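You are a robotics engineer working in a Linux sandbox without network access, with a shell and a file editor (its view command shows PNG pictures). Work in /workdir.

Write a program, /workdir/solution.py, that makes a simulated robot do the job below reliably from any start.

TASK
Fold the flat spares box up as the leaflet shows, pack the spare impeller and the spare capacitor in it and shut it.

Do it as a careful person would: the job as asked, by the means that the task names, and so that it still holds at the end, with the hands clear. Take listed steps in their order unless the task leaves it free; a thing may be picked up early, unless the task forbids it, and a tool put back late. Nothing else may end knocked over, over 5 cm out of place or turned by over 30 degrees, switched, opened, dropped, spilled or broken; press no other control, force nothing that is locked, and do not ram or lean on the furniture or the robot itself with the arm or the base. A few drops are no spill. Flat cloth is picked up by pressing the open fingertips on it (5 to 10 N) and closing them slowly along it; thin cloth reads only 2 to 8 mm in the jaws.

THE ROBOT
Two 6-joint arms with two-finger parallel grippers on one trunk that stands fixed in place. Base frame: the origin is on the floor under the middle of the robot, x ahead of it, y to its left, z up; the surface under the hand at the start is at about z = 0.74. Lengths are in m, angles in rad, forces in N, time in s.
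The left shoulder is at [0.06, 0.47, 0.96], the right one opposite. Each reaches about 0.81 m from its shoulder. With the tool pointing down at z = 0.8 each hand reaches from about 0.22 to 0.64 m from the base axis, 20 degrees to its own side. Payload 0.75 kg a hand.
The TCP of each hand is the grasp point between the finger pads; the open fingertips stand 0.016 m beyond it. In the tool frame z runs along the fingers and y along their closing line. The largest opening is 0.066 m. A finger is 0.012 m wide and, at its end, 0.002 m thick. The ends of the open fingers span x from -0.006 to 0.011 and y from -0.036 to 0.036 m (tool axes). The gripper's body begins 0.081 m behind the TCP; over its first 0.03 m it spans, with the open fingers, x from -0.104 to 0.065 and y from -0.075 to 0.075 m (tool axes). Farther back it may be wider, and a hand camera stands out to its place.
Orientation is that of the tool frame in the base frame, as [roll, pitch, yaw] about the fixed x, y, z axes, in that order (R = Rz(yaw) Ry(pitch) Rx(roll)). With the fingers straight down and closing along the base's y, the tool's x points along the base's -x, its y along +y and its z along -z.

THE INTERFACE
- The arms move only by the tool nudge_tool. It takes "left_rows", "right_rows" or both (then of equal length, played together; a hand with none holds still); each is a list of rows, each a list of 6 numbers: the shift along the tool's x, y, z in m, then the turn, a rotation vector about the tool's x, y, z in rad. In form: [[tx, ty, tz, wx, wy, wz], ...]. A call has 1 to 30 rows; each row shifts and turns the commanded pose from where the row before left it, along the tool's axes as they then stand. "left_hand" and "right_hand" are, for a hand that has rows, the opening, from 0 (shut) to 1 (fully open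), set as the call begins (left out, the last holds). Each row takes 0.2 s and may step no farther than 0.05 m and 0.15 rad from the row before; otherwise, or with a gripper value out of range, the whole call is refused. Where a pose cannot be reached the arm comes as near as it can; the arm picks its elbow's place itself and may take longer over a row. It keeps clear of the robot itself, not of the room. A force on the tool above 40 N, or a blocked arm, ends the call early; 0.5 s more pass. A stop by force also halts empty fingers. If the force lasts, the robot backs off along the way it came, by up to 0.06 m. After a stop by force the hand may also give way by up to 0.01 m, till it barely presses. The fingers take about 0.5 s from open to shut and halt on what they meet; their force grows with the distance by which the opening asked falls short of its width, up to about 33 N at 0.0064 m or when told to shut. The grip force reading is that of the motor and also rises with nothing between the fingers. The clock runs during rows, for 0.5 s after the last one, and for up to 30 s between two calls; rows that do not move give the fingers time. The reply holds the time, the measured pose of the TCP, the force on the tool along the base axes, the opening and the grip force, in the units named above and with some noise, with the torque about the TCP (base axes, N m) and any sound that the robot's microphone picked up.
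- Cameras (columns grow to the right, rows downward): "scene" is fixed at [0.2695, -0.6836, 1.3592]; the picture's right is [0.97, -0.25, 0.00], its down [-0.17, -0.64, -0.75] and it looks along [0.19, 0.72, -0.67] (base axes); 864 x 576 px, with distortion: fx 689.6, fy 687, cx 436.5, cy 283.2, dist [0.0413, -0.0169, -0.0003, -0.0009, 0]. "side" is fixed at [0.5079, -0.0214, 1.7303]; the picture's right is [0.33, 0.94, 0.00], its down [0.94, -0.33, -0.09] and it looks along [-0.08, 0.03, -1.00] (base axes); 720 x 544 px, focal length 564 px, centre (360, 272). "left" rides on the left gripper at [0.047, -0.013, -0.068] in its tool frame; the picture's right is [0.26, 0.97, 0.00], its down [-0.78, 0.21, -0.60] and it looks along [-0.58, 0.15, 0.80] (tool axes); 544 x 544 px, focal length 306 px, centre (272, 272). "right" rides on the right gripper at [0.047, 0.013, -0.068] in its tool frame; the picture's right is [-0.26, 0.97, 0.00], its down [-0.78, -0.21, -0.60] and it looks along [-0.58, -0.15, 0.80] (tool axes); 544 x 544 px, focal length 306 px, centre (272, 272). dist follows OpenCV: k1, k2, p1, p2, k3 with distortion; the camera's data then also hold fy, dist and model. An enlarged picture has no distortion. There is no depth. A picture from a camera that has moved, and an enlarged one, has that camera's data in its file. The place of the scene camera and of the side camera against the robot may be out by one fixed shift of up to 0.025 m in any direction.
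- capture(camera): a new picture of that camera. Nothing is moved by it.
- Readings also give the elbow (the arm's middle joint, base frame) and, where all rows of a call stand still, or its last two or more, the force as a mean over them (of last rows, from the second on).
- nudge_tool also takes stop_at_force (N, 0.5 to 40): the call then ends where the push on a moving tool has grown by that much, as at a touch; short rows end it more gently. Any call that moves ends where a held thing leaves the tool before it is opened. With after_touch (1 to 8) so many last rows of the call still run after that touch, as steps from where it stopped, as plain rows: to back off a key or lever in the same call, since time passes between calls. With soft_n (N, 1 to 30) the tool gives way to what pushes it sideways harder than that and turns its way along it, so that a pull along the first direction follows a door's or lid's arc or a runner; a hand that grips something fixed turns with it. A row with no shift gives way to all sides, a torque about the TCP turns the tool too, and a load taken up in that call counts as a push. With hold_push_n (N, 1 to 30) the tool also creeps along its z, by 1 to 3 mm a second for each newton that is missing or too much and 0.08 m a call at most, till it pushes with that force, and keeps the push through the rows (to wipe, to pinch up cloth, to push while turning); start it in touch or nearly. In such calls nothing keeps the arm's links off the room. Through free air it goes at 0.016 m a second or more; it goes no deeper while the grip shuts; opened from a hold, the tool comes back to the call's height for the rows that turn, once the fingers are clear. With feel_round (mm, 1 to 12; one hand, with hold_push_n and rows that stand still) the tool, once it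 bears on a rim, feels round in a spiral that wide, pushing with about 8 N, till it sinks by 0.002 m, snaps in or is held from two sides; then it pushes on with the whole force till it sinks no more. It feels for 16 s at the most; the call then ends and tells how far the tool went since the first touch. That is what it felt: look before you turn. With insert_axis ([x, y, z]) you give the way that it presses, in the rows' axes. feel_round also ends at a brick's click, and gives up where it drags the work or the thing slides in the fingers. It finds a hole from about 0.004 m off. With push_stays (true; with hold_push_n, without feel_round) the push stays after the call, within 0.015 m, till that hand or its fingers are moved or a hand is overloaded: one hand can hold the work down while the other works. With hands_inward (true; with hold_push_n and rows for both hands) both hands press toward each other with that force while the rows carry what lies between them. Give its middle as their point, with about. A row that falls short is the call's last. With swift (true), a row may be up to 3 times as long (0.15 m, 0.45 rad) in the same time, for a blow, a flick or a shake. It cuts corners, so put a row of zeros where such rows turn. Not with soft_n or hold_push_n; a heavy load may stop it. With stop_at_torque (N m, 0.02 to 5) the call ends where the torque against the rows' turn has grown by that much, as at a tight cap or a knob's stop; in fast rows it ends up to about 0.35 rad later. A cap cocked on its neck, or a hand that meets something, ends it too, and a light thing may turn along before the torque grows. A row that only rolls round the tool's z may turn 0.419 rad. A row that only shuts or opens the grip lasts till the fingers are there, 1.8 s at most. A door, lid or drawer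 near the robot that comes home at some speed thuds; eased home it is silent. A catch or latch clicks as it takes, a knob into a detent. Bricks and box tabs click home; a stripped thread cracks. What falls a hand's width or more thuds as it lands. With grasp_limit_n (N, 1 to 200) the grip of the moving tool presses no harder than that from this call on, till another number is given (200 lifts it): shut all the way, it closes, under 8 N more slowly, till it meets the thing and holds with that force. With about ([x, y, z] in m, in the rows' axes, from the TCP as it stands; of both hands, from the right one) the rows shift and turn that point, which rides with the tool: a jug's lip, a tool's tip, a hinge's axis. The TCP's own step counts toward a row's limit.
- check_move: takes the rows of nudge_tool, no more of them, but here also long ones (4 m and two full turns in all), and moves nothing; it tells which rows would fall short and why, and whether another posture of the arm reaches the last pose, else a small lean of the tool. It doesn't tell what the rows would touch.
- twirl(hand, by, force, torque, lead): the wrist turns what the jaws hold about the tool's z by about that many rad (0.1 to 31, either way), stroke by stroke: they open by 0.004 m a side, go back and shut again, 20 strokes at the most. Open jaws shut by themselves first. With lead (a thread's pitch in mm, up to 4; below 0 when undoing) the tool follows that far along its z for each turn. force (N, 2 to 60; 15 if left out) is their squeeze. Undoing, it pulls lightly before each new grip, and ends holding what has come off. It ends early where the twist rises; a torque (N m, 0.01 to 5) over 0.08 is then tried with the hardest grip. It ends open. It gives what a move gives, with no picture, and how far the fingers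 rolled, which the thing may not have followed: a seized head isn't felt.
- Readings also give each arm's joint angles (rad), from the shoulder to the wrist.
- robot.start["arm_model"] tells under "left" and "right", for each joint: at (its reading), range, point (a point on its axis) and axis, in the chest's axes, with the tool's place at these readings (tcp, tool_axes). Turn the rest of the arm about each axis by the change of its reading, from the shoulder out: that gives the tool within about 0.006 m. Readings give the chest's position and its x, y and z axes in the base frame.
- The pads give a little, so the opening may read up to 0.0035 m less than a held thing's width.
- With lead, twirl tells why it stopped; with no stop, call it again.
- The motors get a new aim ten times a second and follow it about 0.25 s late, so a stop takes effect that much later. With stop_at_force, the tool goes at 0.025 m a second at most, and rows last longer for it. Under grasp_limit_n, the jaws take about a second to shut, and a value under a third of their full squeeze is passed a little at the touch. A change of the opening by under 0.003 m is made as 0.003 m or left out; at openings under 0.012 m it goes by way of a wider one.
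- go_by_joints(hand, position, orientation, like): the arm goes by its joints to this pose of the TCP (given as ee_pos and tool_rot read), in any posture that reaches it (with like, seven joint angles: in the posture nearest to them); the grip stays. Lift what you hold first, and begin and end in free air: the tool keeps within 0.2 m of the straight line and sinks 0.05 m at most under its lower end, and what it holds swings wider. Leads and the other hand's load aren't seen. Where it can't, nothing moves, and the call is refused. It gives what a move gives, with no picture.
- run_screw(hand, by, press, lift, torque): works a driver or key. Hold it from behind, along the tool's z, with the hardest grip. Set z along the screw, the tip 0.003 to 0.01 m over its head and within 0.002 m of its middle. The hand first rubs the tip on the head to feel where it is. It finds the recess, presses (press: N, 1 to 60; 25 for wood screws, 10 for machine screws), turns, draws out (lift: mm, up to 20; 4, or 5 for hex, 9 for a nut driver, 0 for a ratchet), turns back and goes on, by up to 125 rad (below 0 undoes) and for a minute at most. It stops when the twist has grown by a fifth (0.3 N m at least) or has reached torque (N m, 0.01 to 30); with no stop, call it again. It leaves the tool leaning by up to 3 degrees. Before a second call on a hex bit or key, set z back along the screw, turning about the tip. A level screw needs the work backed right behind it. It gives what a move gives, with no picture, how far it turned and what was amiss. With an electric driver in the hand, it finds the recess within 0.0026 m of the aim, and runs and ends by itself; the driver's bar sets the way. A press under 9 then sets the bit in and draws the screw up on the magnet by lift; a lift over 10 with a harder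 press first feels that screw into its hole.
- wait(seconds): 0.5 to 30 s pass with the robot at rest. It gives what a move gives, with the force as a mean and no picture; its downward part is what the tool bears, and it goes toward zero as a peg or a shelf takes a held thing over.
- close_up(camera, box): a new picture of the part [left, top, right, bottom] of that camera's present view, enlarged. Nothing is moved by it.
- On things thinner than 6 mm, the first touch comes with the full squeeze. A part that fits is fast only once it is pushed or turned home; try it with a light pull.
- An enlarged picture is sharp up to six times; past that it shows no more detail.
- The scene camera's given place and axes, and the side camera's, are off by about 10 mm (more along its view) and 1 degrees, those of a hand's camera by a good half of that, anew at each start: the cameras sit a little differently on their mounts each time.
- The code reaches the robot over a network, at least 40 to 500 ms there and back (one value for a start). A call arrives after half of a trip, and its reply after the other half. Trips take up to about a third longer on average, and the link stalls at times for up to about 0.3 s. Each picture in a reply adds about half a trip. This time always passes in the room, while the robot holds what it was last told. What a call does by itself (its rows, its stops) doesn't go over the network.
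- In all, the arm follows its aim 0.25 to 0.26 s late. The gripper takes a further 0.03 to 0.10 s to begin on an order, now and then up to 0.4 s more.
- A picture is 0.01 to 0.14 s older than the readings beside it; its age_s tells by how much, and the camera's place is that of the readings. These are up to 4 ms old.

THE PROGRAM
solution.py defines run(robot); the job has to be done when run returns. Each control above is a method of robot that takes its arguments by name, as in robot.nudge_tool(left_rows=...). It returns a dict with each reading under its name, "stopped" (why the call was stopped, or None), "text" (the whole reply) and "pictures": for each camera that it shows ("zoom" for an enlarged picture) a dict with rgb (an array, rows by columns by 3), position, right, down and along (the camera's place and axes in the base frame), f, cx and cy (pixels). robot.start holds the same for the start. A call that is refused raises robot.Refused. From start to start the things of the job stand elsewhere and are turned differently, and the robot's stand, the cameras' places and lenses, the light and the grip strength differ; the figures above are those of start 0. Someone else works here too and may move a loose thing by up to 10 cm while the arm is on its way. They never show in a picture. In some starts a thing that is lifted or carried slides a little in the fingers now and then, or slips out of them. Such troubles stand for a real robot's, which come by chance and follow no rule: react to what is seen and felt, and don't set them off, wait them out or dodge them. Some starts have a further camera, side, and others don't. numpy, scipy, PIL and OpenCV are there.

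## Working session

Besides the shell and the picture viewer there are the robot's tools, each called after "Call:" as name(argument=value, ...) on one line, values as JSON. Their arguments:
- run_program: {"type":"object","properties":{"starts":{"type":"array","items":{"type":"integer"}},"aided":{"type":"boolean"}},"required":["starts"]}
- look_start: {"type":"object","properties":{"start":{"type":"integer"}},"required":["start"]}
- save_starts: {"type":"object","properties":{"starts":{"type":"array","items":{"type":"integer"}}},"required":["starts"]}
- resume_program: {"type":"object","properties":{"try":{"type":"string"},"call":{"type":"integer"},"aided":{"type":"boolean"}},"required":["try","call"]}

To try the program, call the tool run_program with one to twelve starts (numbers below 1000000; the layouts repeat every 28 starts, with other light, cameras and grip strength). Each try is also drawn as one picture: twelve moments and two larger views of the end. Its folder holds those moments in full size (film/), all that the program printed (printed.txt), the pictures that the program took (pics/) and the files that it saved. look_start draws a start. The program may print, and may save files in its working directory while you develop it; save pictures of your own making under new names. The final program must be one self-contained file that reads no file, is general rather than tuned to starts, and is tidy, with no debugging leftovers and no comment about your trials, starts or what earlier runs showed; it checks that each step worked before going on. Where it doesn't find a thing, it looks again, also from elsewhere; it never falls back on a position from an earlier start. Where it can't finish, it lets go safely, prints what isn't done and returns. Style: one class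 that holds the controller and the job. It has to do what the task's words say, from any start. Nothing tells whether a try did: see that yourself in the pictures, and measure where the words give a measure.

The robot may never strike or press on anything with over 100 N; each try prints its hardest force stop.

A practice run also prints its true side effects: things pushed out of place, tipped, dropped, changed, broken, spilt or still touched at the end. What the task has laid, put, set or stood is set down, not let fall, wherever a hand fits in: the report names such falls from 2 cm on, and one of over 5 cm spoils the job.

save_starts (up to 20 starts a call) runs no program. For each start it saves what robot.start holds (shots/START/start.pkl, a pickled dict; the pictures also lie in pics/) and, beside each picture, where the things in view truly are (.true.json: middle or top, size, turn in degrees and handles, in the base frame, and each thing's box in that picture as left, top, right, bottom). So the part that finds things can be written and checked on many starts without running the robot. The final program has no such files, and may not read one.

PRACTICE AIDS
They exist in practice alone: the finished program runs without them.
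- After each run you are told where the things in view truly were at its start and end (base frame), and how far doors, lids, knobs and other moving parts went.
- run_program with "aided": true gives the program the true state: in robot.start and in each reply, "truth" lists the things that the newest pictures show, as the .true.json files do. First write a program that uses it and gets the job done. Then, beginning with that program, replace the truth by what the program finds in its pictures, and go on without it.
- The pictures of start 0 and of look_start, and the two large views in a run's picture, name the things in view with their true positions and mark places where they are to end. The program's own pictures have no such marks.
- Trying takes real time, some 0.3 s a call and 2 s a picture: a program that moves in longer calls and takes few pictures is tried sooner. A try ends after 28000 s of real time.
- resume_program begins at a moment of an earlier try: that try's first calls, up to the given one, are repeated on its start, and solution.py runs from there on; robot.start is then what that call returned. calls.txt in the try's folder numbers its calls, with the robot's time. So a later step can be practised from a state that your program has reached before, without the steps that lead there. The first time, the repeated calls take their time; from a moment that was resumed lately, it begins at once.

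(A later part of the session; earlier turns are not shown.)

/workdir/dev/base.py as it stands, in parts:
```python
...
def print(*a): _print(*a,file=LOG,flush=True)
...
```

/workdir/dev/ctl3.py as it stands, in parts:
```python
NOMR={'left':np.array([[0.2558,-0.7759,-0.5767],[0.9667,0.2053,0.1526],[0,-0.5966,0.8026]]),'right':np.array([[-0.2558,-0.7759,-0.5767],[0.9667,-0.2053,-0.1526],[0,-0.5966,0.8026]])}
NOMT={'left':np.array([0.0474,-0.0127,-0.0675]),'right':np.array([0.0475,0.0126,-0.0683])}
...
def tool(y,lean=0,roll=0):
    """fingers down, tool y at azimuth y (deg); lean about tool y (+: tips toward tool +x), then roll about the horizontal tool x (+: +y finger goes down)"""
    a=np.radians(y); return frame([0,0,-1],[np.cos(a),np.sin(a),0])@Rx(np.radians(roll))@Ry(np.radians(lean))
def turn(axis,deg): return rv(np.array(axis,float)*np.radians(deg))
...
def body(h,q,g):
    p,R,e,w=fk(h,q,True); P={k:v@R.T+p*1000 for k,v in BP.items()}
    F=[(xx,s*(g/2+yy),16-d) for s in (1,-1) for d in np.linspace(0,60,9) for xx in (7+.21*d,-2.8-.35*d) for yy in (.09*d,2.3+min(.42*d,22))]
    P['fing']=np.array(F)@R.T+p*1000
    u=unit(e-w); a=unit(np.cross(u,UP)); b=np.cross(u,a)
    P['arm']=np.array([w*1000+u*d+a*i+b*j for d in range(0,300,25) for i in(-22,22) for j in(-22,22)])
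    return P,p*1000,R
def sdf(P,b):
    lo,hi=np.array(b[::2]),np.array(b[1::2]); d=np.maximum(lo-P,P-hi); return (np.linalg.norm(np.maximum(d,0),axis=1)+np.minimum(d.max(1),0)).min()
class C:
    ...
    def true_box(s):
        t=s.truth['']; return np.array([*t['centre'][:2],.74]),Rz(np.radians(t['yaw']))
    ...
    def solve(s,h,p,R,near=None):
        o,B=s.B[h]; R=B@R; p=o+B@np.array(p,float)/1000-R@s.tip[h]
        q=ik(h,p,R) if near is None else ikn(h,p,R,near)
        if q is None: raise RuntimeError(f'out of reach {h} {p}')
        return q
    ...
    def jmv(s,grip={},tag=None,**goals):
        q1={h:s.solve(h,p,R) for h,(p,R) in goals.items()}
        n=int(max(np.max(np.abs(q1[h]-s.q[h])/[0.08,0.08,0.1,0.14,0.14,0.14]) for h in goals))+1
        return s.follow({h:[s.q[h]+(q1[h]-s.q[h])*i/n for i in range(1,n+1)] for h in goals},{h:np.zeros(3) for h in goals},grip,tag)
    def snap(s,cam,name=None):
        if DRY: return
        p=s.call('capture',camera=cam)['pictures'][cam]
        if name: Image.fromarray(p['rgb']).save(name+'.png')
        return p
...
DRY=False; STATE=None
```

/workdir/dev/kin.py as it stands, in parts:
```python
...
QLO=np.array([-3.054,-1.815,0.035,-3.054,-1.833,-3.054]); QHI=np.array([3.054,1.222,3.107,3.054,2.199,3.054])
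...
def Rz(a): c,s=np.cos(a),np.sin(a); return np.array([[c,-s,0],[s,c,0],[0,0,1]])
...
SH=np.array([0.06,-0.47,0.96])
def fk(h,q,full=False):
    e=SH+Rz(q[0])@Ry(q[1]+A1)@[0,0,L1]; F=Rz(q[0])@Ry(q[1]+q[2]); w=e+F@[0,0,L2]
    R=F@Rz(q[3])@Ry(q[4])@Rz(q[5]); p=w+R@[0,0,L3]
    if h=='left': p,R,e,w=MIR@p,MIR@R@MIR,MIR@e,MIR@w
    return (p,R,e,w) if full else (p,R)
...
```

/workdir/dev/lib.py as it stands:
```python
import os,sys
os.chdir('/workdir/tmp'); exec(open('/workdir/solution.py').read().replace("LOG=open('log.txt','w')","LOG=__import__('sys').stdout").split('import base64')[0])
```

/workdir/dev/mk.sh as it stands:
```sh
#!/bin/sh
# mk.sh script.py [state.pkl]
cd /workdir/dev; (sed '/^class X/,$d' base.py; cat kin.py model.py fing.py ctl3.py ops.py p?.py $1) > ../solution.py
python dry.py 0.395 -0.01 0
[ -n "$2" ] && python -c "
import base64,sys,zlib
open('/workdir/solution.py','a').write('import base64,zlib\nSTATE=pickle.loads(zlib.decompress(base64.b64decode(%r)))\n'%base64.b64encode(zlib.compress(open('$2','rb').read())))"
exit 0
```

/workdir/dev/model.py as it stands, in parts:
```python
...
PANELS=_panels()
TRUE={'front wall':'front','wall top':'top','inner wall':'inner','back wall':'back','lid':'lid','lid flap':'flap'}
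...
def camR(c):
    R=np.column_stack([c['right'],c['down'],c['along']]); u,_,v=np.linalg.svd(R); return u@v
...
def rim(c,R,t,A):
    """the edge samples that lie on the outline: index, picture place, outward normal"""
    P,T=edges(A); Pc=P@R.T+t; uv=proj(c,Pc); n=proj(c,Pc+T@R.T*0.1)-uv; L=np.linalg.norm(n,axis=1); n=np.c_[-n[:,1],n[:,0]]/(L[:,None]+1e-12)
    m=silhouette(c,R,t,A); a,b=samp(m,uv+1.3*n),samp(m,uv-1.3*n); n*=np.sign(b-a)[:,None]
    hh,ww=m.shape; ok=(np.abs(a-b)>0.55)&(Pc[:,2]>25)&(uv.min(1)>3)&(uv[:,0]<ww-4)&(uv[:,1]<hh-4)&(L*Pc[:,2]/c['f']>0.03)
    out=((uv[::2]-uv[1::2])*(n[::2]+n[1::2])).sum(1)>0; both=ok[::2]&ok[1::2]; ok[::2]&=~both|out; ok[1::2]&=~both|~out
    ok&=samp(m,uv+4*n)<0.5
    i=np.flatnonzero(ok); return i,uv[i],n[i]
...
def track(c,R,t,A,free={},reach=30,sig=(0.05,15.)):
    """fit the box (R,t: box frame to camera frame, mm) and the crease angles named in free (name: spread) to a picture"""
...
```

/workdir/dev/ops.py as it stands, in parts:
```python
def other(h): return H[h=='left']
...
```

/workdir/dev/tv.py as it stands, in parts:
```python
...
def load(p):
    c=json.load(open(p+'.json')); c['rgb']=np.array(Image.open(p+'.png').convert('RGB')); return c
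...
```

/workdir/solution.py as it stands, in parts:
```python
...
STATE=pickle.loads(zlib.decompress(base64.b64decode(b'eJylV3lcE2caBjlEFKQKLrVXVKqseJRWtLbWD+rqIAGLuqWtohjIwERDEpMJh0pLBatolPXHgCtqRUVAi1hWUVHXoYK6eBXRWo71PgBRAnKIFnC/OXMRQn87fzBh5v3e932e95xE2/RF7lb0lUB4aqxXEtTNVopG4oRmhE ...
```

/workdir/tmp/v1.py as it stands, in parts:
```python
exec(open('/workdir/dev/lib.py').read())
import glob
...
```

View /workdir/tmp/m.png

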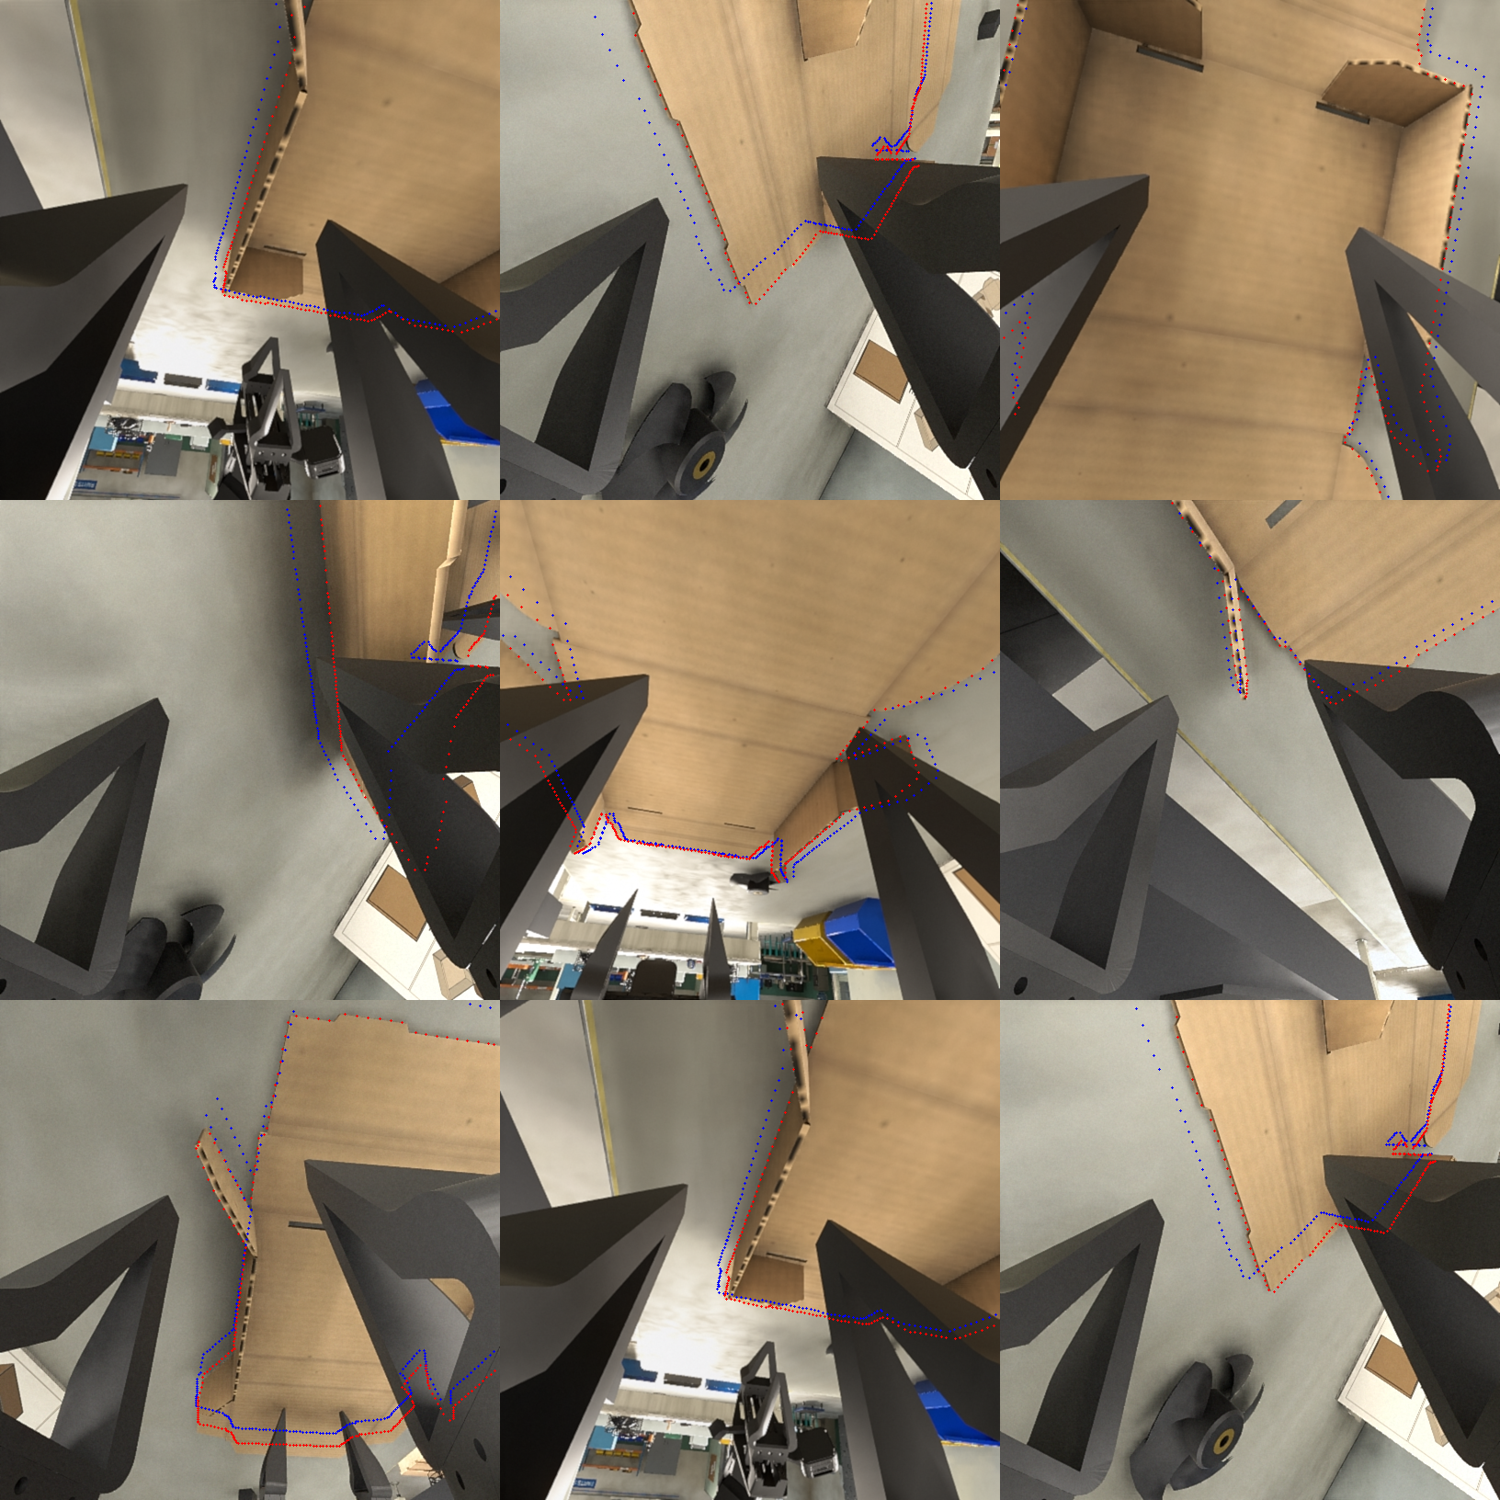

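```bash
cd /workdir; cat > tmp/v2.py <<'E'
import pickle
D=pickle.load(open('/workdir/runs/049_start5/data.pkl','rb'))
r=D[0][0]; print(r.keys()); print(r['truth'][:3])
c=pickle.load(open('/workdir/runs/049_start5/look096.pkl','rb'))[0]; print({k:v for k,v in c.items() if k!='rgb'})
E
python tmp/v2.py; ls runs/049_start5 runs/049_start5/pics | head -50; python - <<'E'
import pickle
s=pickle.load(open('/workdir/shots/5/start.pkl','rb')); print(s['arm_model']['right']); print({k:v for k,v in s.items() if k not in('pictures','arm_model','text')})
E
```

```text
dict_keys(['stopped', 'clock', 'left_ee_pos', 'left_tool_rot', 'left_force', 'left_torque', 'left_finger_gap', 'left_finger_force', 'left_joint angles', 'left_elbow', 'right_ee_pos', 'right_tool_rot', 'right_force', 'right_torque', 'right_finger_gap', 'right_finger_force', 'right_joint angles', 'right_elbow', "left joints allow a turn about the tool's z of", "right joints allow a turn about the tool's z of", 'chest position', 'chest axes', 'truth'])
[{'name': 'flat spares box', 'centre': [0.392, -0.029, 0.742], 'size': [0.193, 0.153, 0.003], 'yaw': 2.0, 'tilt': 0, 'foot_top_z': [0.74, 0.743]}, {'name': 'spare impeller', 'centre': [0.534, -0.287, 0.752], 'size': [0.098, 0.1, 0.025], 'yaw': -124.0, 'tilt': 0, 'foot_top_z': [0.74, 0.765]}, {'name': 'flat spares box inside', 'top': [0.391, -0.028, 0.743], 'size': [0.166, 0.116], 'yaw': 2.0}]
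{'position': array([0.274 , 0.0856, 0.8835]), 'right': array([ 0.9727,  0.2208, -0.0715]), 'down': array([ 0.1822, -0.5355,  0.8246]), 'along': array([ 0.1438, -0.8152, -0.5611]), 'f': 306.3, 'cx': 272.0, 'cy': 272.0, 'age_s': 0.042}
runs/049_start5:
calls.txt
data.pkl
f0.png
film
film.png
log.txt
look096.pkl
look097.pkl
look107.pkl
look115.pkl
pics
printed.txt
s0.png
s1.png
s2.png
s3.png
s4.png
solution.py
state_inner.pkl
under.png

runs/049_start5/pics:
126_left.json
126_left.png
127_right.json
127_right.png
133_right.json
133_right.png
139_left.json
139_left.png
148_right.json
148_right.png
150_scene.json
150_scene.png
151_zoom.json
151_zoom.png
156_zoom.json
156_zoom.png
158_zoom.json
158_zoom.png
161_zoom.json
161_zoom.png
{'at': [0.74595, 0.28152, 0.0, 1.40813, -0.00052, 1.46608, 0.74438], 'range': [[-3.05433, 3.05433], [-1.81514, 1.22173], [0.0, 0.0], [0.03491, 3.10669], [-3.05433, 3.05433], [-1.8326, 2.19911], [-3.05433, 3.05433]], 'point': [[0.06, -0.47, -0.0481], [0.06, -0.47, 0.0], [0.06, -0.47, 0.0], [0.1632, -0.3746, 0.2717], [0.3091, -0.2398, 0.248], [0.382, -0.1725, 0.2361], [0.381, -0.1735, 0.1314]], 'axis': [[0.0, 0.0, 1.0], [-0.6787, 0.7344, 0.0], [0.0, 0.0, 0.0], [-0.6787, 0.7344, 0.0], [0.7293, 0.6739, -0.1184], [-0.6787, 0.7344, -0.0005], [-0.0099, -0.0099, -0.9999]], 'slides': [False, False, False, False, False, False, False], 'tcp': [0.3801, -0.1744, 0.0364], 'tool_axes': [[-1.0, -0.0008, 0.0091], [-0.0009, 1.0, -0.0099], [-0.0091, -0.0099, -0.9999]]}
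{'stopped': None, 'clock': 0.0, 'left_ee_pos': [0.3171, 0.158, 1.0528], 'left_tool_rot': [3.133, -0.007, 3.14], 'left_force': [0.4, 0.5, 0.2], 'left_torque': [0.0, 0.04, 0.0], 'left_finger_gap': 0.066, 'left_finger_force': 0.1, 'left_joint angles': [0.881, 0.161, 0.0, 1.391, 0.0, 1.602, 0.878], 'left_elbow': [0.1279, 0.3881, 1.247], 'right_ee_pos': [0.3801, -0.1744, 0.9964], 'right_tool_rot': [-3.131, -0.009, 3.141], 'right_force': [-0.3, -0.1, -0.2], 'right_torque': [0.02, 0.03, -0.04], 'right_finger_gap': 0.066, 'right_finger_force': 0.1, 'right_joint angles': [0.745, 0.281, 0.0, 1.408, 0.0, 1.466, 0.744], 'right_elbow': [0.1629, -0.3751, 1.232], 'chest position': [-0.0, -0.0, 0.9599], 'chest axes': [[1.0, 0.0, 0.0], [0.0, 1.0, 0.0], [0.0, 0.0, 1.0]]}
```

```bash
cd /workdir; python - <<'E'
import pickle,json,glob
for n in range(20):
    s=pickle.load(open(f'/workdir/shots/{n}/start.pkl','rb'))
    T={}
    for f in glob.glob(f'/workdir/shots/{n}/pics/*.true.json'):
        j=json.load(open(f)); j=j if isinstance(j,list) else j.get('things',j)
        for t in j: T[t['name']]=t
    b=T['flat spares box']; g=lambda k:(T[k]['centre'][:2],T[k]['yaw']) if k in T else None
    print(n,b['centre'],b['yaw'],'imp',g('spare impeller'),'cap',g('spare capacitor'),'scene',s['pictures']['scene']['position'].round(2),'side' in s['pictures'] and s['pictures']['side']['position'].round(2),s['pictures']['scene']['rgb'].shape[:2])
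print(set(T))
E
```

```text
0 [0.456, -0.031, 0.741] 10.0 imp ([0.522, -0.322], 36.0) cap ([0.493, 0.332], 87.0) scene [ 0.27 -0.68  1.36] [ 0.51 -0.02  1.73] (576, 864)
1 [0.464, -0.022, 0.741] -12.0 imp ([0.411, -0.302], 77.0) cap ([0.381, 0.312], 75.0) scene [0.24 0.68 1.38] [ 0.09 -0.01  1.71] (576, 864)
2 [0.444, -0.095, 0.741] 13.0 imp ([0.573, -0.442], -121.0) cap ([0.424, 0.295], 20.0) scene [ 1.09 -0.06  1.54] [0.08 0.06 1.75] (576, 864)
3 [0.381, -0.003, 0.741] 12.0 imp ([0.453, -0.299], 33.0) cap ([0.546, 0.248], 125.0) scene [ 0.25 -0.7   1.33] [0.11 0.11 1.66] (576, 864)
4 [0.402, 0.002, 0.741] 33.0 imp ([0.652, -0.211], -87.0) cap ([0.52, 0.293], 132.0) scene [0.03 0.41 1.58] [ 0.21 -0.45  1.84] (576, 864)
5 [0.387, -0.017, 0.741] -14.0 imp ([0.534, -0.287], -124.0) cap ([0.41, 0.456], 113.0) scene [-0.49  0.88  1.95] [0.16 0.2  1.72] (576, 864)
6 [0.483, -0.005, 0.741] -170.0 imp ([0.42, -0.425], -51.0) cap ([0.519, 0.259], -82.0) scene [0.25 0.42 1.58] [0.   0.08 2.03] (576, 864)
7 [0.376, -0.051, 0.741] 12.0 imp ([0.489, -0.36], 1.0) cap ([0.451, 0.333], -134.0) scene [0.35 0.71 1.36] [0.22 0.01 1.75] (576, 864)
8 [0.382, -0.096, 0.741] -17.0 imp ([0.52, -0.403], -5.0) cap ([0.372, 0.267], -88.0) scene [-0.32  0.88  2.02] [ 0.09 -0.11  1.74] (576, 864)
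9 [0.43, 0.058, 0.741] -11.0 imp ([0.461, -0.271], 53.0) cap ([0.647, 0.339], 23.0) scene [-0.47 -0.49  1.6 ] [0.18 0.31 1.85] (576, 864)
10 [0.435, -0.127, 0.741] 16.0 imp ([0.487, -0.409], 177.0) cap ([0.385, 0.246], 114.0) scene [-0.17  0.53  1.73] [ 0.03 -0.08  2.03] (576, 864)
11 [0.429, 0.008, 0.741] 33.0 imp ([0.508, -0.303], -179.0) cap ([0.515, 0.335], 176.0) scene [ 1.28 -0.13  1.72] [0.31 0.08 1.72] (576, 864)
12 [0.423, 0.078, 0.741] 3.0 imp ([0.4, -0.296], -11.0) cap ([0.664, 0.337], 168.0) scene [0.22 0.78 1.7 ] [0.04 0.16 2.21] (576, 864)
13 [0.474, -0.15, 0.741] 3.0 imp ([0.522, -0.433], 25.0) cap ([0.535, 0.262], 174.0) scene [ 0.32 -0.94  1.75] [0.14 0.04 2.04] (576, 864)
14 [0.406, -0.073, 0.741] -20.0 imp ([0.558, -0.319], -172.0) cap ([0.512, 0.358], 88.0) scene [ 0.45 -0.72  1.36] [0.58 0.02 1.75] (576, 864)
15 [0.385, -0.11, 0.741] 168.0 imp ([0.486, -0.492], 178.0) cap ([0.587, 0.236], 134.0) scene [ 0.32 -0.87  1.37] [-0.02 -0.1   2.04] (576, 864)
16 [0.416, 0.01, 0.741] 3.0 imp ([0.376, -0.29], 26.0) cap ([0.625, 0.237], -154.0) scene [0.16 0.82 1.62] [0.28 0.21 1.89] (576, 864)
17 [0.374, 0.154, 0.741] 151.0 imp ([0.396, -0.276], 127.0) cap ([0.564, 0.296], -162.0) scene [ 0.18 -0.68  1.35] [0.05 0.02 1.68] (576, 864)
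18 [0.453, -0.005, 0.741] 5.0 imp ([0.452, -0.366], 33.0) cap ([0.416, 0.372], 90.0) scene [ 0.32 -1.38  1.86] [0.6  0.06 1.8 ] (576, 864)
19 [0.459, 0.047, 0.741] 161.0 imp ([0.528, -0.331], -12.0) cap ([0.326, 0.219], 106.0) scene [ 0.07 -0.73  1.38] [ 0.27 -0.23  1.76] (576, 864)
{'flat spares box right back ear', 'flat spares box inside', 'spare capacitor', 'flat spares box lid', 'flat spares box', 'flat spares box inner wall', 'flat spares box lid flap', 'flat spares box wall top', 'flat spares box left front ear', 'flat spares box left side', 'flat spares box back wall', 'flat spares box right side', 'flat spares box right lid wing', 'flat spares box right front ear', 'flat spares box front wall', 'spare impeller'}
```

```bash
cd /workdir; cat > dev/e29.py <<'E'
def run(robot):
    x=C(robot,STATE); rng=np.random.default_rng(1); out=[]
    for h in H: x.B[h]=(np.array([.39,-.01,.74]),np.eye(3))
    for h in H:
        x.jmv(**{other(h):([-60,330,200],tool(0,-10)) if h=='right' else ([-60,-330,200],tool(180,-10))}); n=0
        while n<22:
            p=np.array([rng.uniform(-120,110),rng.uniform(-170,30) if h=='right' else rng.uniform(0,260),rng.uniform(75,150)])
            a=rng.uniform(0,2*np.pi); R=turn([np.cos(a),np.sin(a),0],rng.uniform(0,48))@tool(rng.uniform(0,360))
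            try: q=x.solve(h,p,R)
            except RuntimeError: continue
            if abs(q[4])<.4 or min((q-QLO).min(),(QHI-q).min())<.15 or np.linalg.norm(fk('right',q,True)[3]-SH)>.575: continue
            ok=True
            for k in np.linspace(0,1,12):
                P=np.vstack(list(body(h,x.q[h]+(q-x.q[h])*k,66)[0].values())); Q=np.vstack(list(body(other(h),x.q[other(h)],66)[0].values()))
                ok&=P[:,2].min()>785 and sdf(P,(-500,165,-600,600,0,830))>20 and P[:,0].max()<590 and np.linalg.norm(P[::3,None]-Q[None,::3],axis=2).min()>50
            pw,Rw=fk(h,q); Rc=Rw@NOMR[h]; pc=pw+Rw@NOMT[h]; c=dict(rgb=np.zeros((544,544,3)),f=306,cx=272,cy=272); o,B=x.B[h]
            uv=rim(c,Rc.T@B,Rc.T@(o-pc)*1000,{})[1]
            if not ok or (uv[:,1]<330).sum()<75: continue
            x.jmv(grip={h:66},**{h:(p,R)}); n+=1
            if not DRY: out.append((h,x.snap(h),{k:v for k,v in x.last.items() if k!='pictures'},x.way[h].copy()))
    pickle.dump((out,x.true_box(),robot.start),open('cal.pkl','wb'))
E
time dev/mk.sh e29.py
```

```text
time 190
real	0m2.290s
user	0m2.427s
sys	0m0.055s
```

Call:
run_program(starts=[5,3,16,7], aided=true)

```text
start 5: the program ran to its end; ended at 190 s after 96 calls; force stops 0; side effects: none; picture: runs/050_start5/film.png
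truly, at the start (base frame, m): flat spares box middle [0.387, -0.017, 0.741], turned -14.0 degrees; spare impeller middle [0.534, -0.287, 0.752], turned -124.0 degrees; flat spares box inside top [0.387, -0.015, 0.743], turned -14.0 degrees; spare capacitor middle [0.41, 0.456, 0.752], turned 113.0 degrees; flat spares box inner wall middle [0.349, -0.166, 0.741], turned to 0.0 degrees (shut 90.0, open 0.0); flat spares box wall top middle [0.355, -0.14, 0.741], turned to -0.0 degrees (shut 90.0, open 0.0); flat spares box front wall middle [0.362, -0.114, 0.741], turned to -0.0 degrees (shut 90.0, open 0.0); flat spares box right front ear middle [0.478, -0.146, 0.741], turned to -0.0 degrees (shut 90.0, open 0.0); flat spares box left front ear middle [0.245, -0.087, 0.741], turned to -0.0 degrees (shut 90.0, open 0.0); flat spares box right side middle [0.503, -0.047, 0.741], turned to 0.0 degrees (shut 90.0, open 0.0); flat spares box left lid wing middle [0.329, 0.202, 0.741], turned to 0.0 degrees (shut 90.0, open 0.0); flat spares box left back ear middle [0.295, 0.109, 0.741], turned to 0.0 degrees (shut 90.0, open 0.0); flat spares box lid middle [0.435, 0.172, 0.741], turned to 0.0 degrees (shut 90.0, open 0.0); flat spares box left side middle [0.27, 0.012, 0.741], turned to 0.0 degrees (shut 90.0, open 0.0); flat spares box back wall middle [0.411, 0.08, 0.741], turned to -0.0 degrees (shut 90.0, open 0.0); flat spares box lid flap middle [0.457, 0.26, 0.741], turned to 0.0 degrees (shut 90.0, open 0.0)
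truly, at the end (base frame, m): flat spares box middle [0.387, -0.017, 0.741], turned -14.0 degrees; spare impeller middle [0.534, -0.287, 0.752], turned -124.0 degrees; flat spares box inside top [0.387, -0.015, 0.743], turned -14.0 degrees; spare capacitor middle [0.41, 0.456, 0.752], turned 113.0 degrees; flat spares box right side middle [0.503, -0.047, 0.741], turned to 0.0 degrees (shut 90.0, open 0.0); flat spares box right front ear middle [0.478, -0.146, 0.741], turned to -0.0 degrees (shut 90.0, open 0.0); flat spares box front wall middle [0.362, -0.114, 0.741], turned to -0.0 degrees (shut 90.0, open 0.0); flat spares box right back ear middle [0.527, 0.05, 0.741], turned to 0.0 degrees (shut 90.0, open 0.0); flat spares box back wall middle [0.411, 0.08, 0.741], turned to -0.0 degrees (shut 90.0, open 0.0); flat spares box wall top middle [0.355, -0.14, 0.741], turned to -0.0 degrees (shut 90.0, open 0.0); flat spares box inner wall middle [0.349, -0.166, 0.741], turned to 0.0 degrees (shut 90.0, open 0.0); flat spares box left side middle [0.27, 0.012, 0.741], turned to 0.0 degrees (shut 90.0, open 0.0); flat spares box left front ear middle [0.245, -0.087, 0.741], turned to -0.0 degrees (shut 90.0, open 0.0); flat spares box right lid wing middle [0.542, 0.148, 0.741], turned to 0.0 degrees (shut 90.0, open 0.0); flat spares box left lid wing middle [0.329, 0.202, 0.741], turned to 0.0 degrees (shut 90.0, open 0.0); flat spares box lid middle [0.435, 0.172, 0.741], turned to 0.0 degrees (shut 90.0, open 0.0)
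truly, parts that move: flat spares box inner wall turns from 90 (shut) to 0 (open) degrees: 0 at the start, 0 to 0 on the way, 0 at the end; flat spares box wall top turns from 90 (shut) to 0 (open) degrees: -0 at the start, -0 to -0 on the way, -0 at the end; flat spares box front wall turns from 90 (shut) to 0 (open) degrees: -0 at the start, -0 to -0 on the way, -0 at the end; flat spares box right front ear turns from 90 (shut) to 0 (open) degrees: -0 at the start, -0 to -0 on the way, -0 at the end; flat spares box left front ear turns from 90 (shut) to 0 (open) degrees: -0 at the start, -0 to -0 on the way, -0 at the end; flat spares box right side turns from 90 (shut) to 0 (open) degrees: 0 at the start, 0 to 0 on the way, 0 at the end; flat spares box left lid wing turns from 90 (shut) to 0 (open) degrees: 0 at the start, 0 to 0 on the way, 0 at the end; flat spares box left back ear turns from 90 (shut) to 0 (open) degrees: 0 at the start, 0 to 0 on the way, 0 at the end

start 3: the program ran to its end; ended at 211 s after 96 calls; force stops 0; side effects: none; picture: runs/050_start3/film.png
truly, at the start (base frame, m): flat spares box middle [0.381, -0.003, 0.741], turned 12.0 degrees; spare impeller middle [0.453, -0.299, 0.752], turned 33.0 degrees; flat spares box inside top [0.381, -0.001, 0.743], turned 12.0 degrees; spare capacitor middle [0.546, 0.248, 0.752], turned 125.0 degrees; flat spares box inner wall middle [0.414, -0.153, 0.741], turned to 0.0 degrees (shut 90.0, open 0.0); flat spares box wall top middle [0.408, -0.127, 0.741], turned to -0.0 degrees (shut 90.0, open 0.0); flat spares box front wall middle [0.402, -0.101, 0.741], turned to -0.0 degrees (shut 90.0, open 0.0); flat spares box left front ear middle [0.285,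 -0.128, 0.741], turned to -0.0 degrees (shut 90.0, open 0.0); flat spares box back wall middle [0.36, 0.095, 0.741], turned to -0.0 degrees (shut 90.0, open 0.0); flat spares box right front ear middle [0.52, -0.077, 0.741], turned to -0.0 degrees (shut 90.0, open 0.0); flat spares box left side middle [0.264, -0.028, 0.741], turned to 0.0 degrees (shut 90.0, open 0.0); flat spares box left back ear middle [0.243, 0.069, 0.741], turned to 0.0 degrees (shut 90.0, open 0.0); flat spares box lid middle [0.34, 0.188, 0.741], turned to 0.0 degrees (shut 90.0, open 0.0); flat spares box left lid wing middle [0.232, 0.168, 0.741], turned to 0.0 degrees (shut 90.0, open 0.0); flat spares box right back ear middle [0.477, 0.12, 0.741], turned to 0.0 degrees (shut 90.0, open 0.0); flat spares box right side middle [0.499, 0.023, 0.741], turned to 0.0 degrees (shut 90.0, open 0.0)
truly, at the end (base frame, m): flat spares box middle [0.381, -0.003, 0.741], turned 12.0 degrees; spare impeller middle [0.453, -0.299, 0.752], turned 33.0 degrees; flat spares box inside top [0.381, -0.001, 0.743], turned 12.0 degrees; spare capacitor middle [0.546, 0.248, 0.752], turned 125.0 degrees; flat spares box front wall middle [0.402, -0.101, 0.741], turned to -0.0 degrees (shut 90.0, open 0.0); flat spares box right front ear middle [0.52, -0.077, 0.741], turned to -0.0 degrees (shut 90.0, open 0.0); flat spares box right side middle [0.499, 0.023, 0.741], turned to 0.0 degrees (shut 90.0, open 0.0); flat spares box wall top middle [0.408, -0.127, 0.741], turned to -0.0 degrees (shut 90.0, open 0.0); flat spares box inner wall middle [0.414, -0.153, 0.741], turned to 0.0 degrees (shut 90.0, open 0.0); flat spares box back wall middle [0.36, 0.095, 0.741], turned to -0.0 degrees (shut 90.0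, open 0.0); flat spares box right back ear middle [0.477, 0.12, 0.741], turned to 0.0 degrees (shut 90.0, open 0.0); flat spares box left front ear middle [0.285, -0.128, 0.741], turned to -0.0 degrees (shut 90.0, open 0.0); flat spares box left side middle [0.264, -0.028, 0.741], turned to 0.0 degrees (shut 90.0, open 0.0); flat spares box lid flap middle [0.321, 0.277, 0.741], turned to 0.0 degrees (shut 90.0, open 0.0); flat spares box lid middle [0.34, 0.188, 0.741], turned to 0.0 degrees (shut 90.0, open 0.0); flat spares box left back ear middle [0.243, 0.069, 0.741], turned to 0.0 degrees (shut 90.0, open 0.0)
truly, parts that move: flat spares box inner wall turns from 90 (shut) to 0 (open) degrees: 0 at the start, 0 to 0 on the way, 0 at the end; flat spares box wall top turns from 90 (shut) to 0 (open) degrees: -0 at the start, -0 to -0 on the way, -0 at the end; flat spares box front wall turns from 90 (shut) to 0 (open) degrees: -0 at the start, -0 to -0 on the way, -0 at the end; flat spares box left front ear turns from 90 (shut) to 0 (open) degrees: -0 at the start, -0 to -0 on the way, -0 at the end; flat spares box back wall turns from 90 (shut) to 0 (open) degrees: -0 at the start, -0 to -0 on the way, -0 at the end; flat spares box right front ear turns from 90 (shut) to 0 (open) degrees: -0 at the start, -0 to -0 on the way, -0 at the end; flat spares box left side turns from 90 (shut) to 0 (open) degrees: 0 at the start, 0 to 0 on the way, 0 at the end; flat spares box left back ear turns from 90 (shut) to 0 (open) degrees: 0 at the start, 0 to 0 on the way, 0 at the end

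start 16: the program ran to its end; ended at 215 s after 96 calls; force stops 0; side effects: none; picture: runs/050_start16/film.png
truly, at the start (base frame, m): flat spares box middle [0.416, 0.01, 0.741], turned 3.0 degrees; spare impeller middle [0.376, -0.29, 0.752], turned 26.0 degrees; flat spares box inside top [0.416, 0.012, 0.743], turned 3.0 degrees; spare capacitor middle [0.625, 0.237, 0.752], turned -154.0 degrees; flat spares box left front ear middle [0.302, -0.099, 0.741], turned to -0.0 degrees (shut 90.0, open 0.0); flat spares box wall top middle [0.424, -0.117, 0.741], turned to -0.0 degrees (shut 90.0, open 0.0); flat spares box inner wall middle [0.425, -0.143, 0.741], turned to 0.0 degrees (shut 90.0, open 0.0); flat spares box front wall middle [0.422, -0.09, 0.741], turned to -0.0 degrees (shut 90.0, open 0.0); flat spares box left side middle [0.296, 0.003, 0.741], turned to 0.0 degrees (shut 90.0, open 0.0); flat spares box right front ear middle [0.542, -0.085, 0.741], turned to -0.0 degrees (shut 90.0, open 0.0); flat spares box left back ear middle [0.29, 0.102, 0.741], turned to 0.0 degrees (shut 90.0, open 0.0); flat spares box back wall middle [0.41, 0.11, 0.741], turned to -0.0 degrees (shut 90.0, open 0.0); flat spares box right side middle [0.536, 0.017, 0.741], turned to 0.0 degrees (shut 90.0, open 0.0); flat spares box right back ear middle [0.53, 0.117, 0.741], turned to 0.0 degrees (shut 90.0, open 0.0); flat spares box left lid wing middle [0.294, 0.201, 0.741], turned to 0.0 degrees (shut 90.0, open 0.0)
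truly, at the end (base frame, m): flat spares box middle [0.416, 0.01, 0.741], turned 3.0 degrees; spare impeller middle [0.376, -0.29, 0.752], turned 26.0 degrees; flat spares box inside top [0.416, 0.012, 0.743], turned 3.0 degrees; spare capacitor middle [0.625, 0.237, 0.752], turned -154.0 degrees; flat spares box front wall middle [0.422, -0.09, 0.741], turned to -0.0 degrees (shut 90.0, open 0.0); flat spares box wall top middle [0.424, -0.117, 0.741], turned to -0.0 degrees (shut 90.0, open 0.0); flat spares box inner wall middle [0.425, -0.143, 0.741], turned to 0.0 degrees (shut 90.0, open 0.0); flat spares box right front ear middle [0.542, -0.085, 0.741], turned to -0.0 degrees (shut 90.0, open 0.0); flat spares box right side middle [0.536, 0.017, 0.741], turned to 0.0 degrees (shut 90.0, open 0.0); flat spares box left front ear middle [0.302, -0.099, 0.741], turned to -0.0 degrees (shut 90.0, open 0.0); flat spares box left side middle [0.296, 0.003, 0.741], turned to 0.0 degrees (shut 90.0, open 0.0); flat spares box back wall middle [0.41, 0.11, 0.741], turned to -0.0 degrees (shut 90.0, open 0.0); flat spares box right back ear middle [0.53, 0.117, 0.741], turned to 0.0 degrees (shut 90.0, open 0.0); flat spares box lid flap middle [0.399, 0.295, 0.741], turned to 0.0 degrees (shut 90.0, open 0.0); flat spares box left back ear middle [0.29, 0.102, 0.741], turned to 0.0 degrees (shut 90.0, open 0.0); flat spares box left lid wing middle [0.294, 0.201, 0.741], turned to 0.0 degrees (shut 90.0, open 0.0)
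truly, parts that move: flat spares box left front ear turns from 90 (shut) to 0 (open) degrees: -0 at the start, -0 to -0 on the way, -0 at the end; flat spares box wall top turns from 90 (shut) to 0 (open) degrees: -0 at the start, -0 to -0 on the way, -0 at the end; flat spares box inner wall turns from 90 (shut) to 0 (open) degrees: 0 at the start, 0 to 0 on the way, 0 at the end; flat spares box front wall turns from 90 (shut) to 0 (open) degrees: -0 at the start, -0 to -0 on the way, -0 at the end; flat spares box left side turns from 90 (shut) to 0 (open) degrees: 0 at the start, 0 to 0 on the way, 0 at the end; flat spares box right front ear turns from 90 (shut) to 0 (open) degrees: -0 at the start, -0 to -0 on the way, -0 at the end; flat spares box left back ear turns from 90 (shut) to 0 (open) degrees: 0 at the start, 0 to 0 on the way, 0 at the end; flat spares box back wall turns from 90 (shut) to 0 (open) degrees: -0 at the start, -0 to -0 on the way, -0 at the end

start 7: the program ran to its end; ended at 215 s after 96 calls; force stops 0; side effects: none; picture: runs/050_start7/film.png
truly, at the start (base frame, m): flat spares box middle [0.376, -0.051, 0.741], turned 12.0 degrees; spare impeller middle [0.489, -0.36, 0.752], turned 1.0 degrees; flat spares box inside top [0.376, -0.05, 0.743], turned 12.0 degrees; spare capacitor middle [0.451, 0.333, 0.752], turned -134.0 degrees; flat spares box inner wall middle [0.407, -0.202, 0.741], turned to 0.0 degrees (shut 90.0, open 0.0); flat spares box wall top middle [0.402, -0.176, 0.741], turned to -0.0 degrees (shut 90.0, open 0.0); flat spares box front wall middle [0.397, -0.15, 0.741], turned to -0.0 degrees (shut 90.0, open 0.0); flat spares box left front ear middle [0.279, -0.176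, 0.741], turned to -0.0 degrees (shut 90.0, open 0.0); flat spares box lid middle [0.336, 0.14, 0.741], turned to 0.0 degrees (shut 90.0, open 0.0); flat spares box right front ear middle [0.514, -0.127, 0.741], turned to -0.0 degrees (shut 90.0, open 0.0); flat spares box back wall middle [0.356, 0.047, 0.741], turned to -0.0 degrees (shut 90.0, open 0.0); flat spares box lid flap middle [0.318, 0.228, 0.741], turned to 0.0 degrees (shut 90.0, open 0.0); flat spares box left lid wing middle [0.228, 0.12, 0.741], turned to 0.0 degrees (shut 90.0, open 0.0); flat spares box right lid wing middle [0.443, 0.165, 0.741], turned to 0.0 degrees (shut 90.0, open 0.0); flat spares box left side middle [0.258, -0.076, 0.741], turned to 0.0 degrees (shut 90.0, open 0.0); flat spares box left back ear middle [0.238, 0.022, 0.741], turned to 0.0 degrees (shut 90.0, open 0.0)
truly, at the end (base frame, m): flat spares box middle [0.376, -0.051, 0.741], turned 12.0 degrees; spare impeller middle [0.489, -0.36, 0.752], turned 1.0 degrees; flat spares box inside top [0.376, -0.05, 0.743], turned 12.0 degrees; spare capacitor middle [0.451, 0.333, 0.752], turned -134.0 degrees; flat spares box right side middle [0.494, -0.027, 0.741], turned to 0.0 degrees (shut 90.0, open 0.0); flat spares box right front ear middle [0.514, -0.127, 0.741], turned to -0.0 degrees (shut 90.0, open 0.0); flat spares box right back ear middle [0.473, 0.071, 0.741], turned to 0.0 degrees (shut 90.0, open 0.0); flat spares box front wall middle [0.397, -0.15, 0.741], turned to -0.0 degrees (shut 90.0, open 0.0); flat spares box back wall middle [0.356, 0.047, 0.741], turned to -0.0 degrees (shut 90.0, open 0.0); flat spares box wall top middle [0.402, -0.176, 0.741], turned to -0.0 degrees (shut 90.0, open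 0.0); flat spares box inner wall middle [0.407, -0.202, 0.741], turned to 0.0 degrees (shut 90.0, open 0.0); flat spares box left side middle [0.258, -0.076, 0.741], turned to 0.0 degrees (shut 90.0, open 0.0); flat spares box lid flap middle [0.318, 0.228, 0.741], turned to 0.0 degrees (shut 90.0, open 0.0); flat spares box right lid wing middle [0.443, 0.165, 0.741], turned to 0.0 degrees (shut 90.0, open 0.0); flat spares box lid middle [0.336, 0.14, 0.741], turned to 0.0 degrees (shut 90.0, open 0.0); flat spares box left front ear middle [0.279, -0.176, 0.741], turned to -0.0 degrees (shut 90.0, open 0.0)
truly, parts that move: flat spares box inner wall turns from 90 (shut) to 0 (open) degrees: 0 at the start, 0 to 0 on the way, 0 at the end; flat spares box wall top turns from 90 (shut) to 0 (open) degrees: -0 at the start, -0 to -0 on the way, -0 at the end; flat spares box front wall turns from 90 (shut) to 0 (open) degrees: -0 at the start, -0 to -0 on the way, -0 at the end; flat spares box left front ear turns from 90 (shut) to 0 (open) degrees: -0 at the start, -0 to -0 on the way, -0 at the end; flat spares box lid turns from 90 (shut) to 0 (open) degrees: 0 at the start, 0 to 0 on the way, 0 at the end; flat spares box right front ear turns from 90 (shut) to 0 (open) degrees: -0 at the start, -0 to -0 on the way, -0 at the end; flat spares box back wall turns from 90 (shut) to 0 (open) degrees: -0 at the start, -0 to -0 on the way, -0 at the end; flat spares box lid flap turns from 90 (shut) to 0 (open) degrees: 0 at the start, 0 to 0 on the way, 0 at the end
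```

```bash
cd /workdir; cat > tmp/c1.py <<'E'
exec(open('/workdir/dev/lib.py').read())
import time
res={}
for st in (5,3,16,7):
    out,(o,B),start=pickle.load(open(f'/workdir/runs/050_start{st}/cal.pkl','rb'))
    T={t['name'].replace('flat spares box','').strip():t for r in [start]+[e[2] for e in out] for t in r['truth']}
    a=[];b=[]
    for k,n in TRUE.items():
        if k in T and n[:4] not in('wing',):
            pl=np.array(PANELS[n][3]); a.append((pl.min(0)+pl.max(0))/2); b.append(np.array(T[k]['centre'][:2])*1000)
    a=np.array(a);b=np.array(b); am,bm=a.mean(0),b.mean(0); M=(b-bm).T@(a-am); yaw=np.arctan2(M[1,0]-M[0,1],M[0,0]+M[1,1]); B=Rz(yaw); o=np.r_[bm-B[:2,:2]@am,740]/1000
    print(st,o,np.degrees(yaw),np.abs(a@B[:2,:2].T+o[:2]*1000-b).max())
    L=[]
    for h,c,r,way in out:
        R,t,A,q=track(c,camR(c).T@B,camR(c).T@(o-c['position'])*1000,{},{},42)
        if q['share']<.85:
            R2,t2,A,q2=track(c,R,t,{},{},12)
            if q2['share']>q['share']: R,t,q=R2,t2,q2
        L.append((h,c,r,way,R,t,q))
    print([(e[6]['n'],e[6]['share']) for e in L]); res[st]=(o,B,L)
pickle.dump(res,open('cal_fit.pkl','wb'))
E
time python tmp/c1.py
```

```text
5 [ 0.3866 -0.0172  0.74  ] -14.246440654449591 1.9388033207084163
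[(65, 0.82), (120, 0.9), (150, 0.85), (126, 0.84), (154, 0.89), (90, 0.71), (61, 0.77), (94, 0.82), (82, 0.85), (54, 0.72), (60, 0.71), (88, 0.95), (116, 0.75), (151, 0.77), (171, 0.9), (116, 0.74), (63, 0.77), (156, 0.72), (48, 0.84), (105, 0.97), (129, 0.81), (102, 0.98), (70, 0.85), (81, 0.84), (77, 0.65), (84, 0.72), (160, 0.83), (152, 0.87), (58, 0.87), (80, 0.98), (192, 0.77), (144, 0.87), (118, 0.79), (86, 0.81), (74, 0.91), (81, 0.74), (81, 0.7), (193, 0.86), (75, 0.96), (156, 0.78), (69, 0.73), (116, 0.71), (125, 0.9), (87, 0.67)]
3 [ 0.3812 -0.0027  0.74  ] 12.197595503191986 1.664674528109913
[(76, 0.85), (98, 0.92), (155, 0.93), (122, 0.85), (126, 0.73), (107, 0.96), (103, 0.82), (60, 0.34), (103, 0.84), (87, 0.87), (91, 0.88), (85, 0.89), (72, 0.46), (149, 0.7), (117, 0.59), (96, 0.84), (59, 0.78), (146, 0.8), (85, 0.9), (105, 0.93), (107, 0.83), (100, 0.98), (70, 0.83), (75, 0.86), (99, 0.88), (78, 0.87), (153, 0.83), (186, 0.93), (63, 0.91), (87, 1.0), (204, 0.84), (129, 0.79), (66, 0.65), (85, 0.96), (69, 0.95), (70, 0.93), (54, 0.74), (232, 0.95), (69, 1.0), (167, 0.71), (59, 0.72), (94, 0.76), (126, 0.78), (114, 0.84)]
16 [0.416 0.01  0.74 ] 3.434237929471816 1.280490758557221
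[(80, 0.85), (92, 0.91), (165, 0.93), (100, 1.0), (159, 0.9), (93, 0.91), (80, 0.89), (90, 0.9), (92, 0.94), (44, 0.94), (67, 0.92), (92, 0.98), (126, 0.83), (151, 0.92), (152, 0.94), (115, 0.79), (56, 0.84), (140, 0.93), (34, 0.77), (90, 0.94), (77, 0.55), (92, 0.99), (78, 0.96), (77, 0.97), (105, 0.85), (90, 0.99), (169, 0.99), (192, 1.0), (69, 0.96), (82, 0.92), (209, 1.0), (123, 0.95), (132, 0.94), (89, 1.0), (64, 0.96), (74, 0.93), (86, 0.83), (217, 1.0), (63, 0.98), (197, 0.98), (61, 1.0), (142, 0.96), (111, 0.87), (69, 0.85)]
7 [ 0.376  -0.0514  0.74  ] 11.73932830336552 1.757923159548909
[(72, 0.96), (105, 0.95), (178, 0.96), (139, 0.89), (124, 0.75), (110, 0.96), (94, 0.98), (151, 0.84), (101, 0.89), (82, 0.91), (92, 0.89), (67, 0.86), (132, 0.92), (151, 0.8), (182, 0.95), (107, 0.85), (79, 0.92), (141, 0.82), (80, 0.93), (128, 0.9), (133, 0.85), (137, 0.88), (89, 0.8), (112, 0.88), (113, 0.99), (115, 0.86), (122, 0.97), (153, 0.89), (89, 0.93), (80, 0.87), (191, 0.87), (151, 0.8), (83, 0.8), (104, 0.89), (75, 0.91), (96, 0.86), (64, 0.68), (172, 0.87), (86, 1.0), (136, 0.79), (86, 0.77), (87, 0.64), (161, 0.9), (165, 0.86)]
real	0m18.747s
user	0m16.826s
sys	0m1.664s
```

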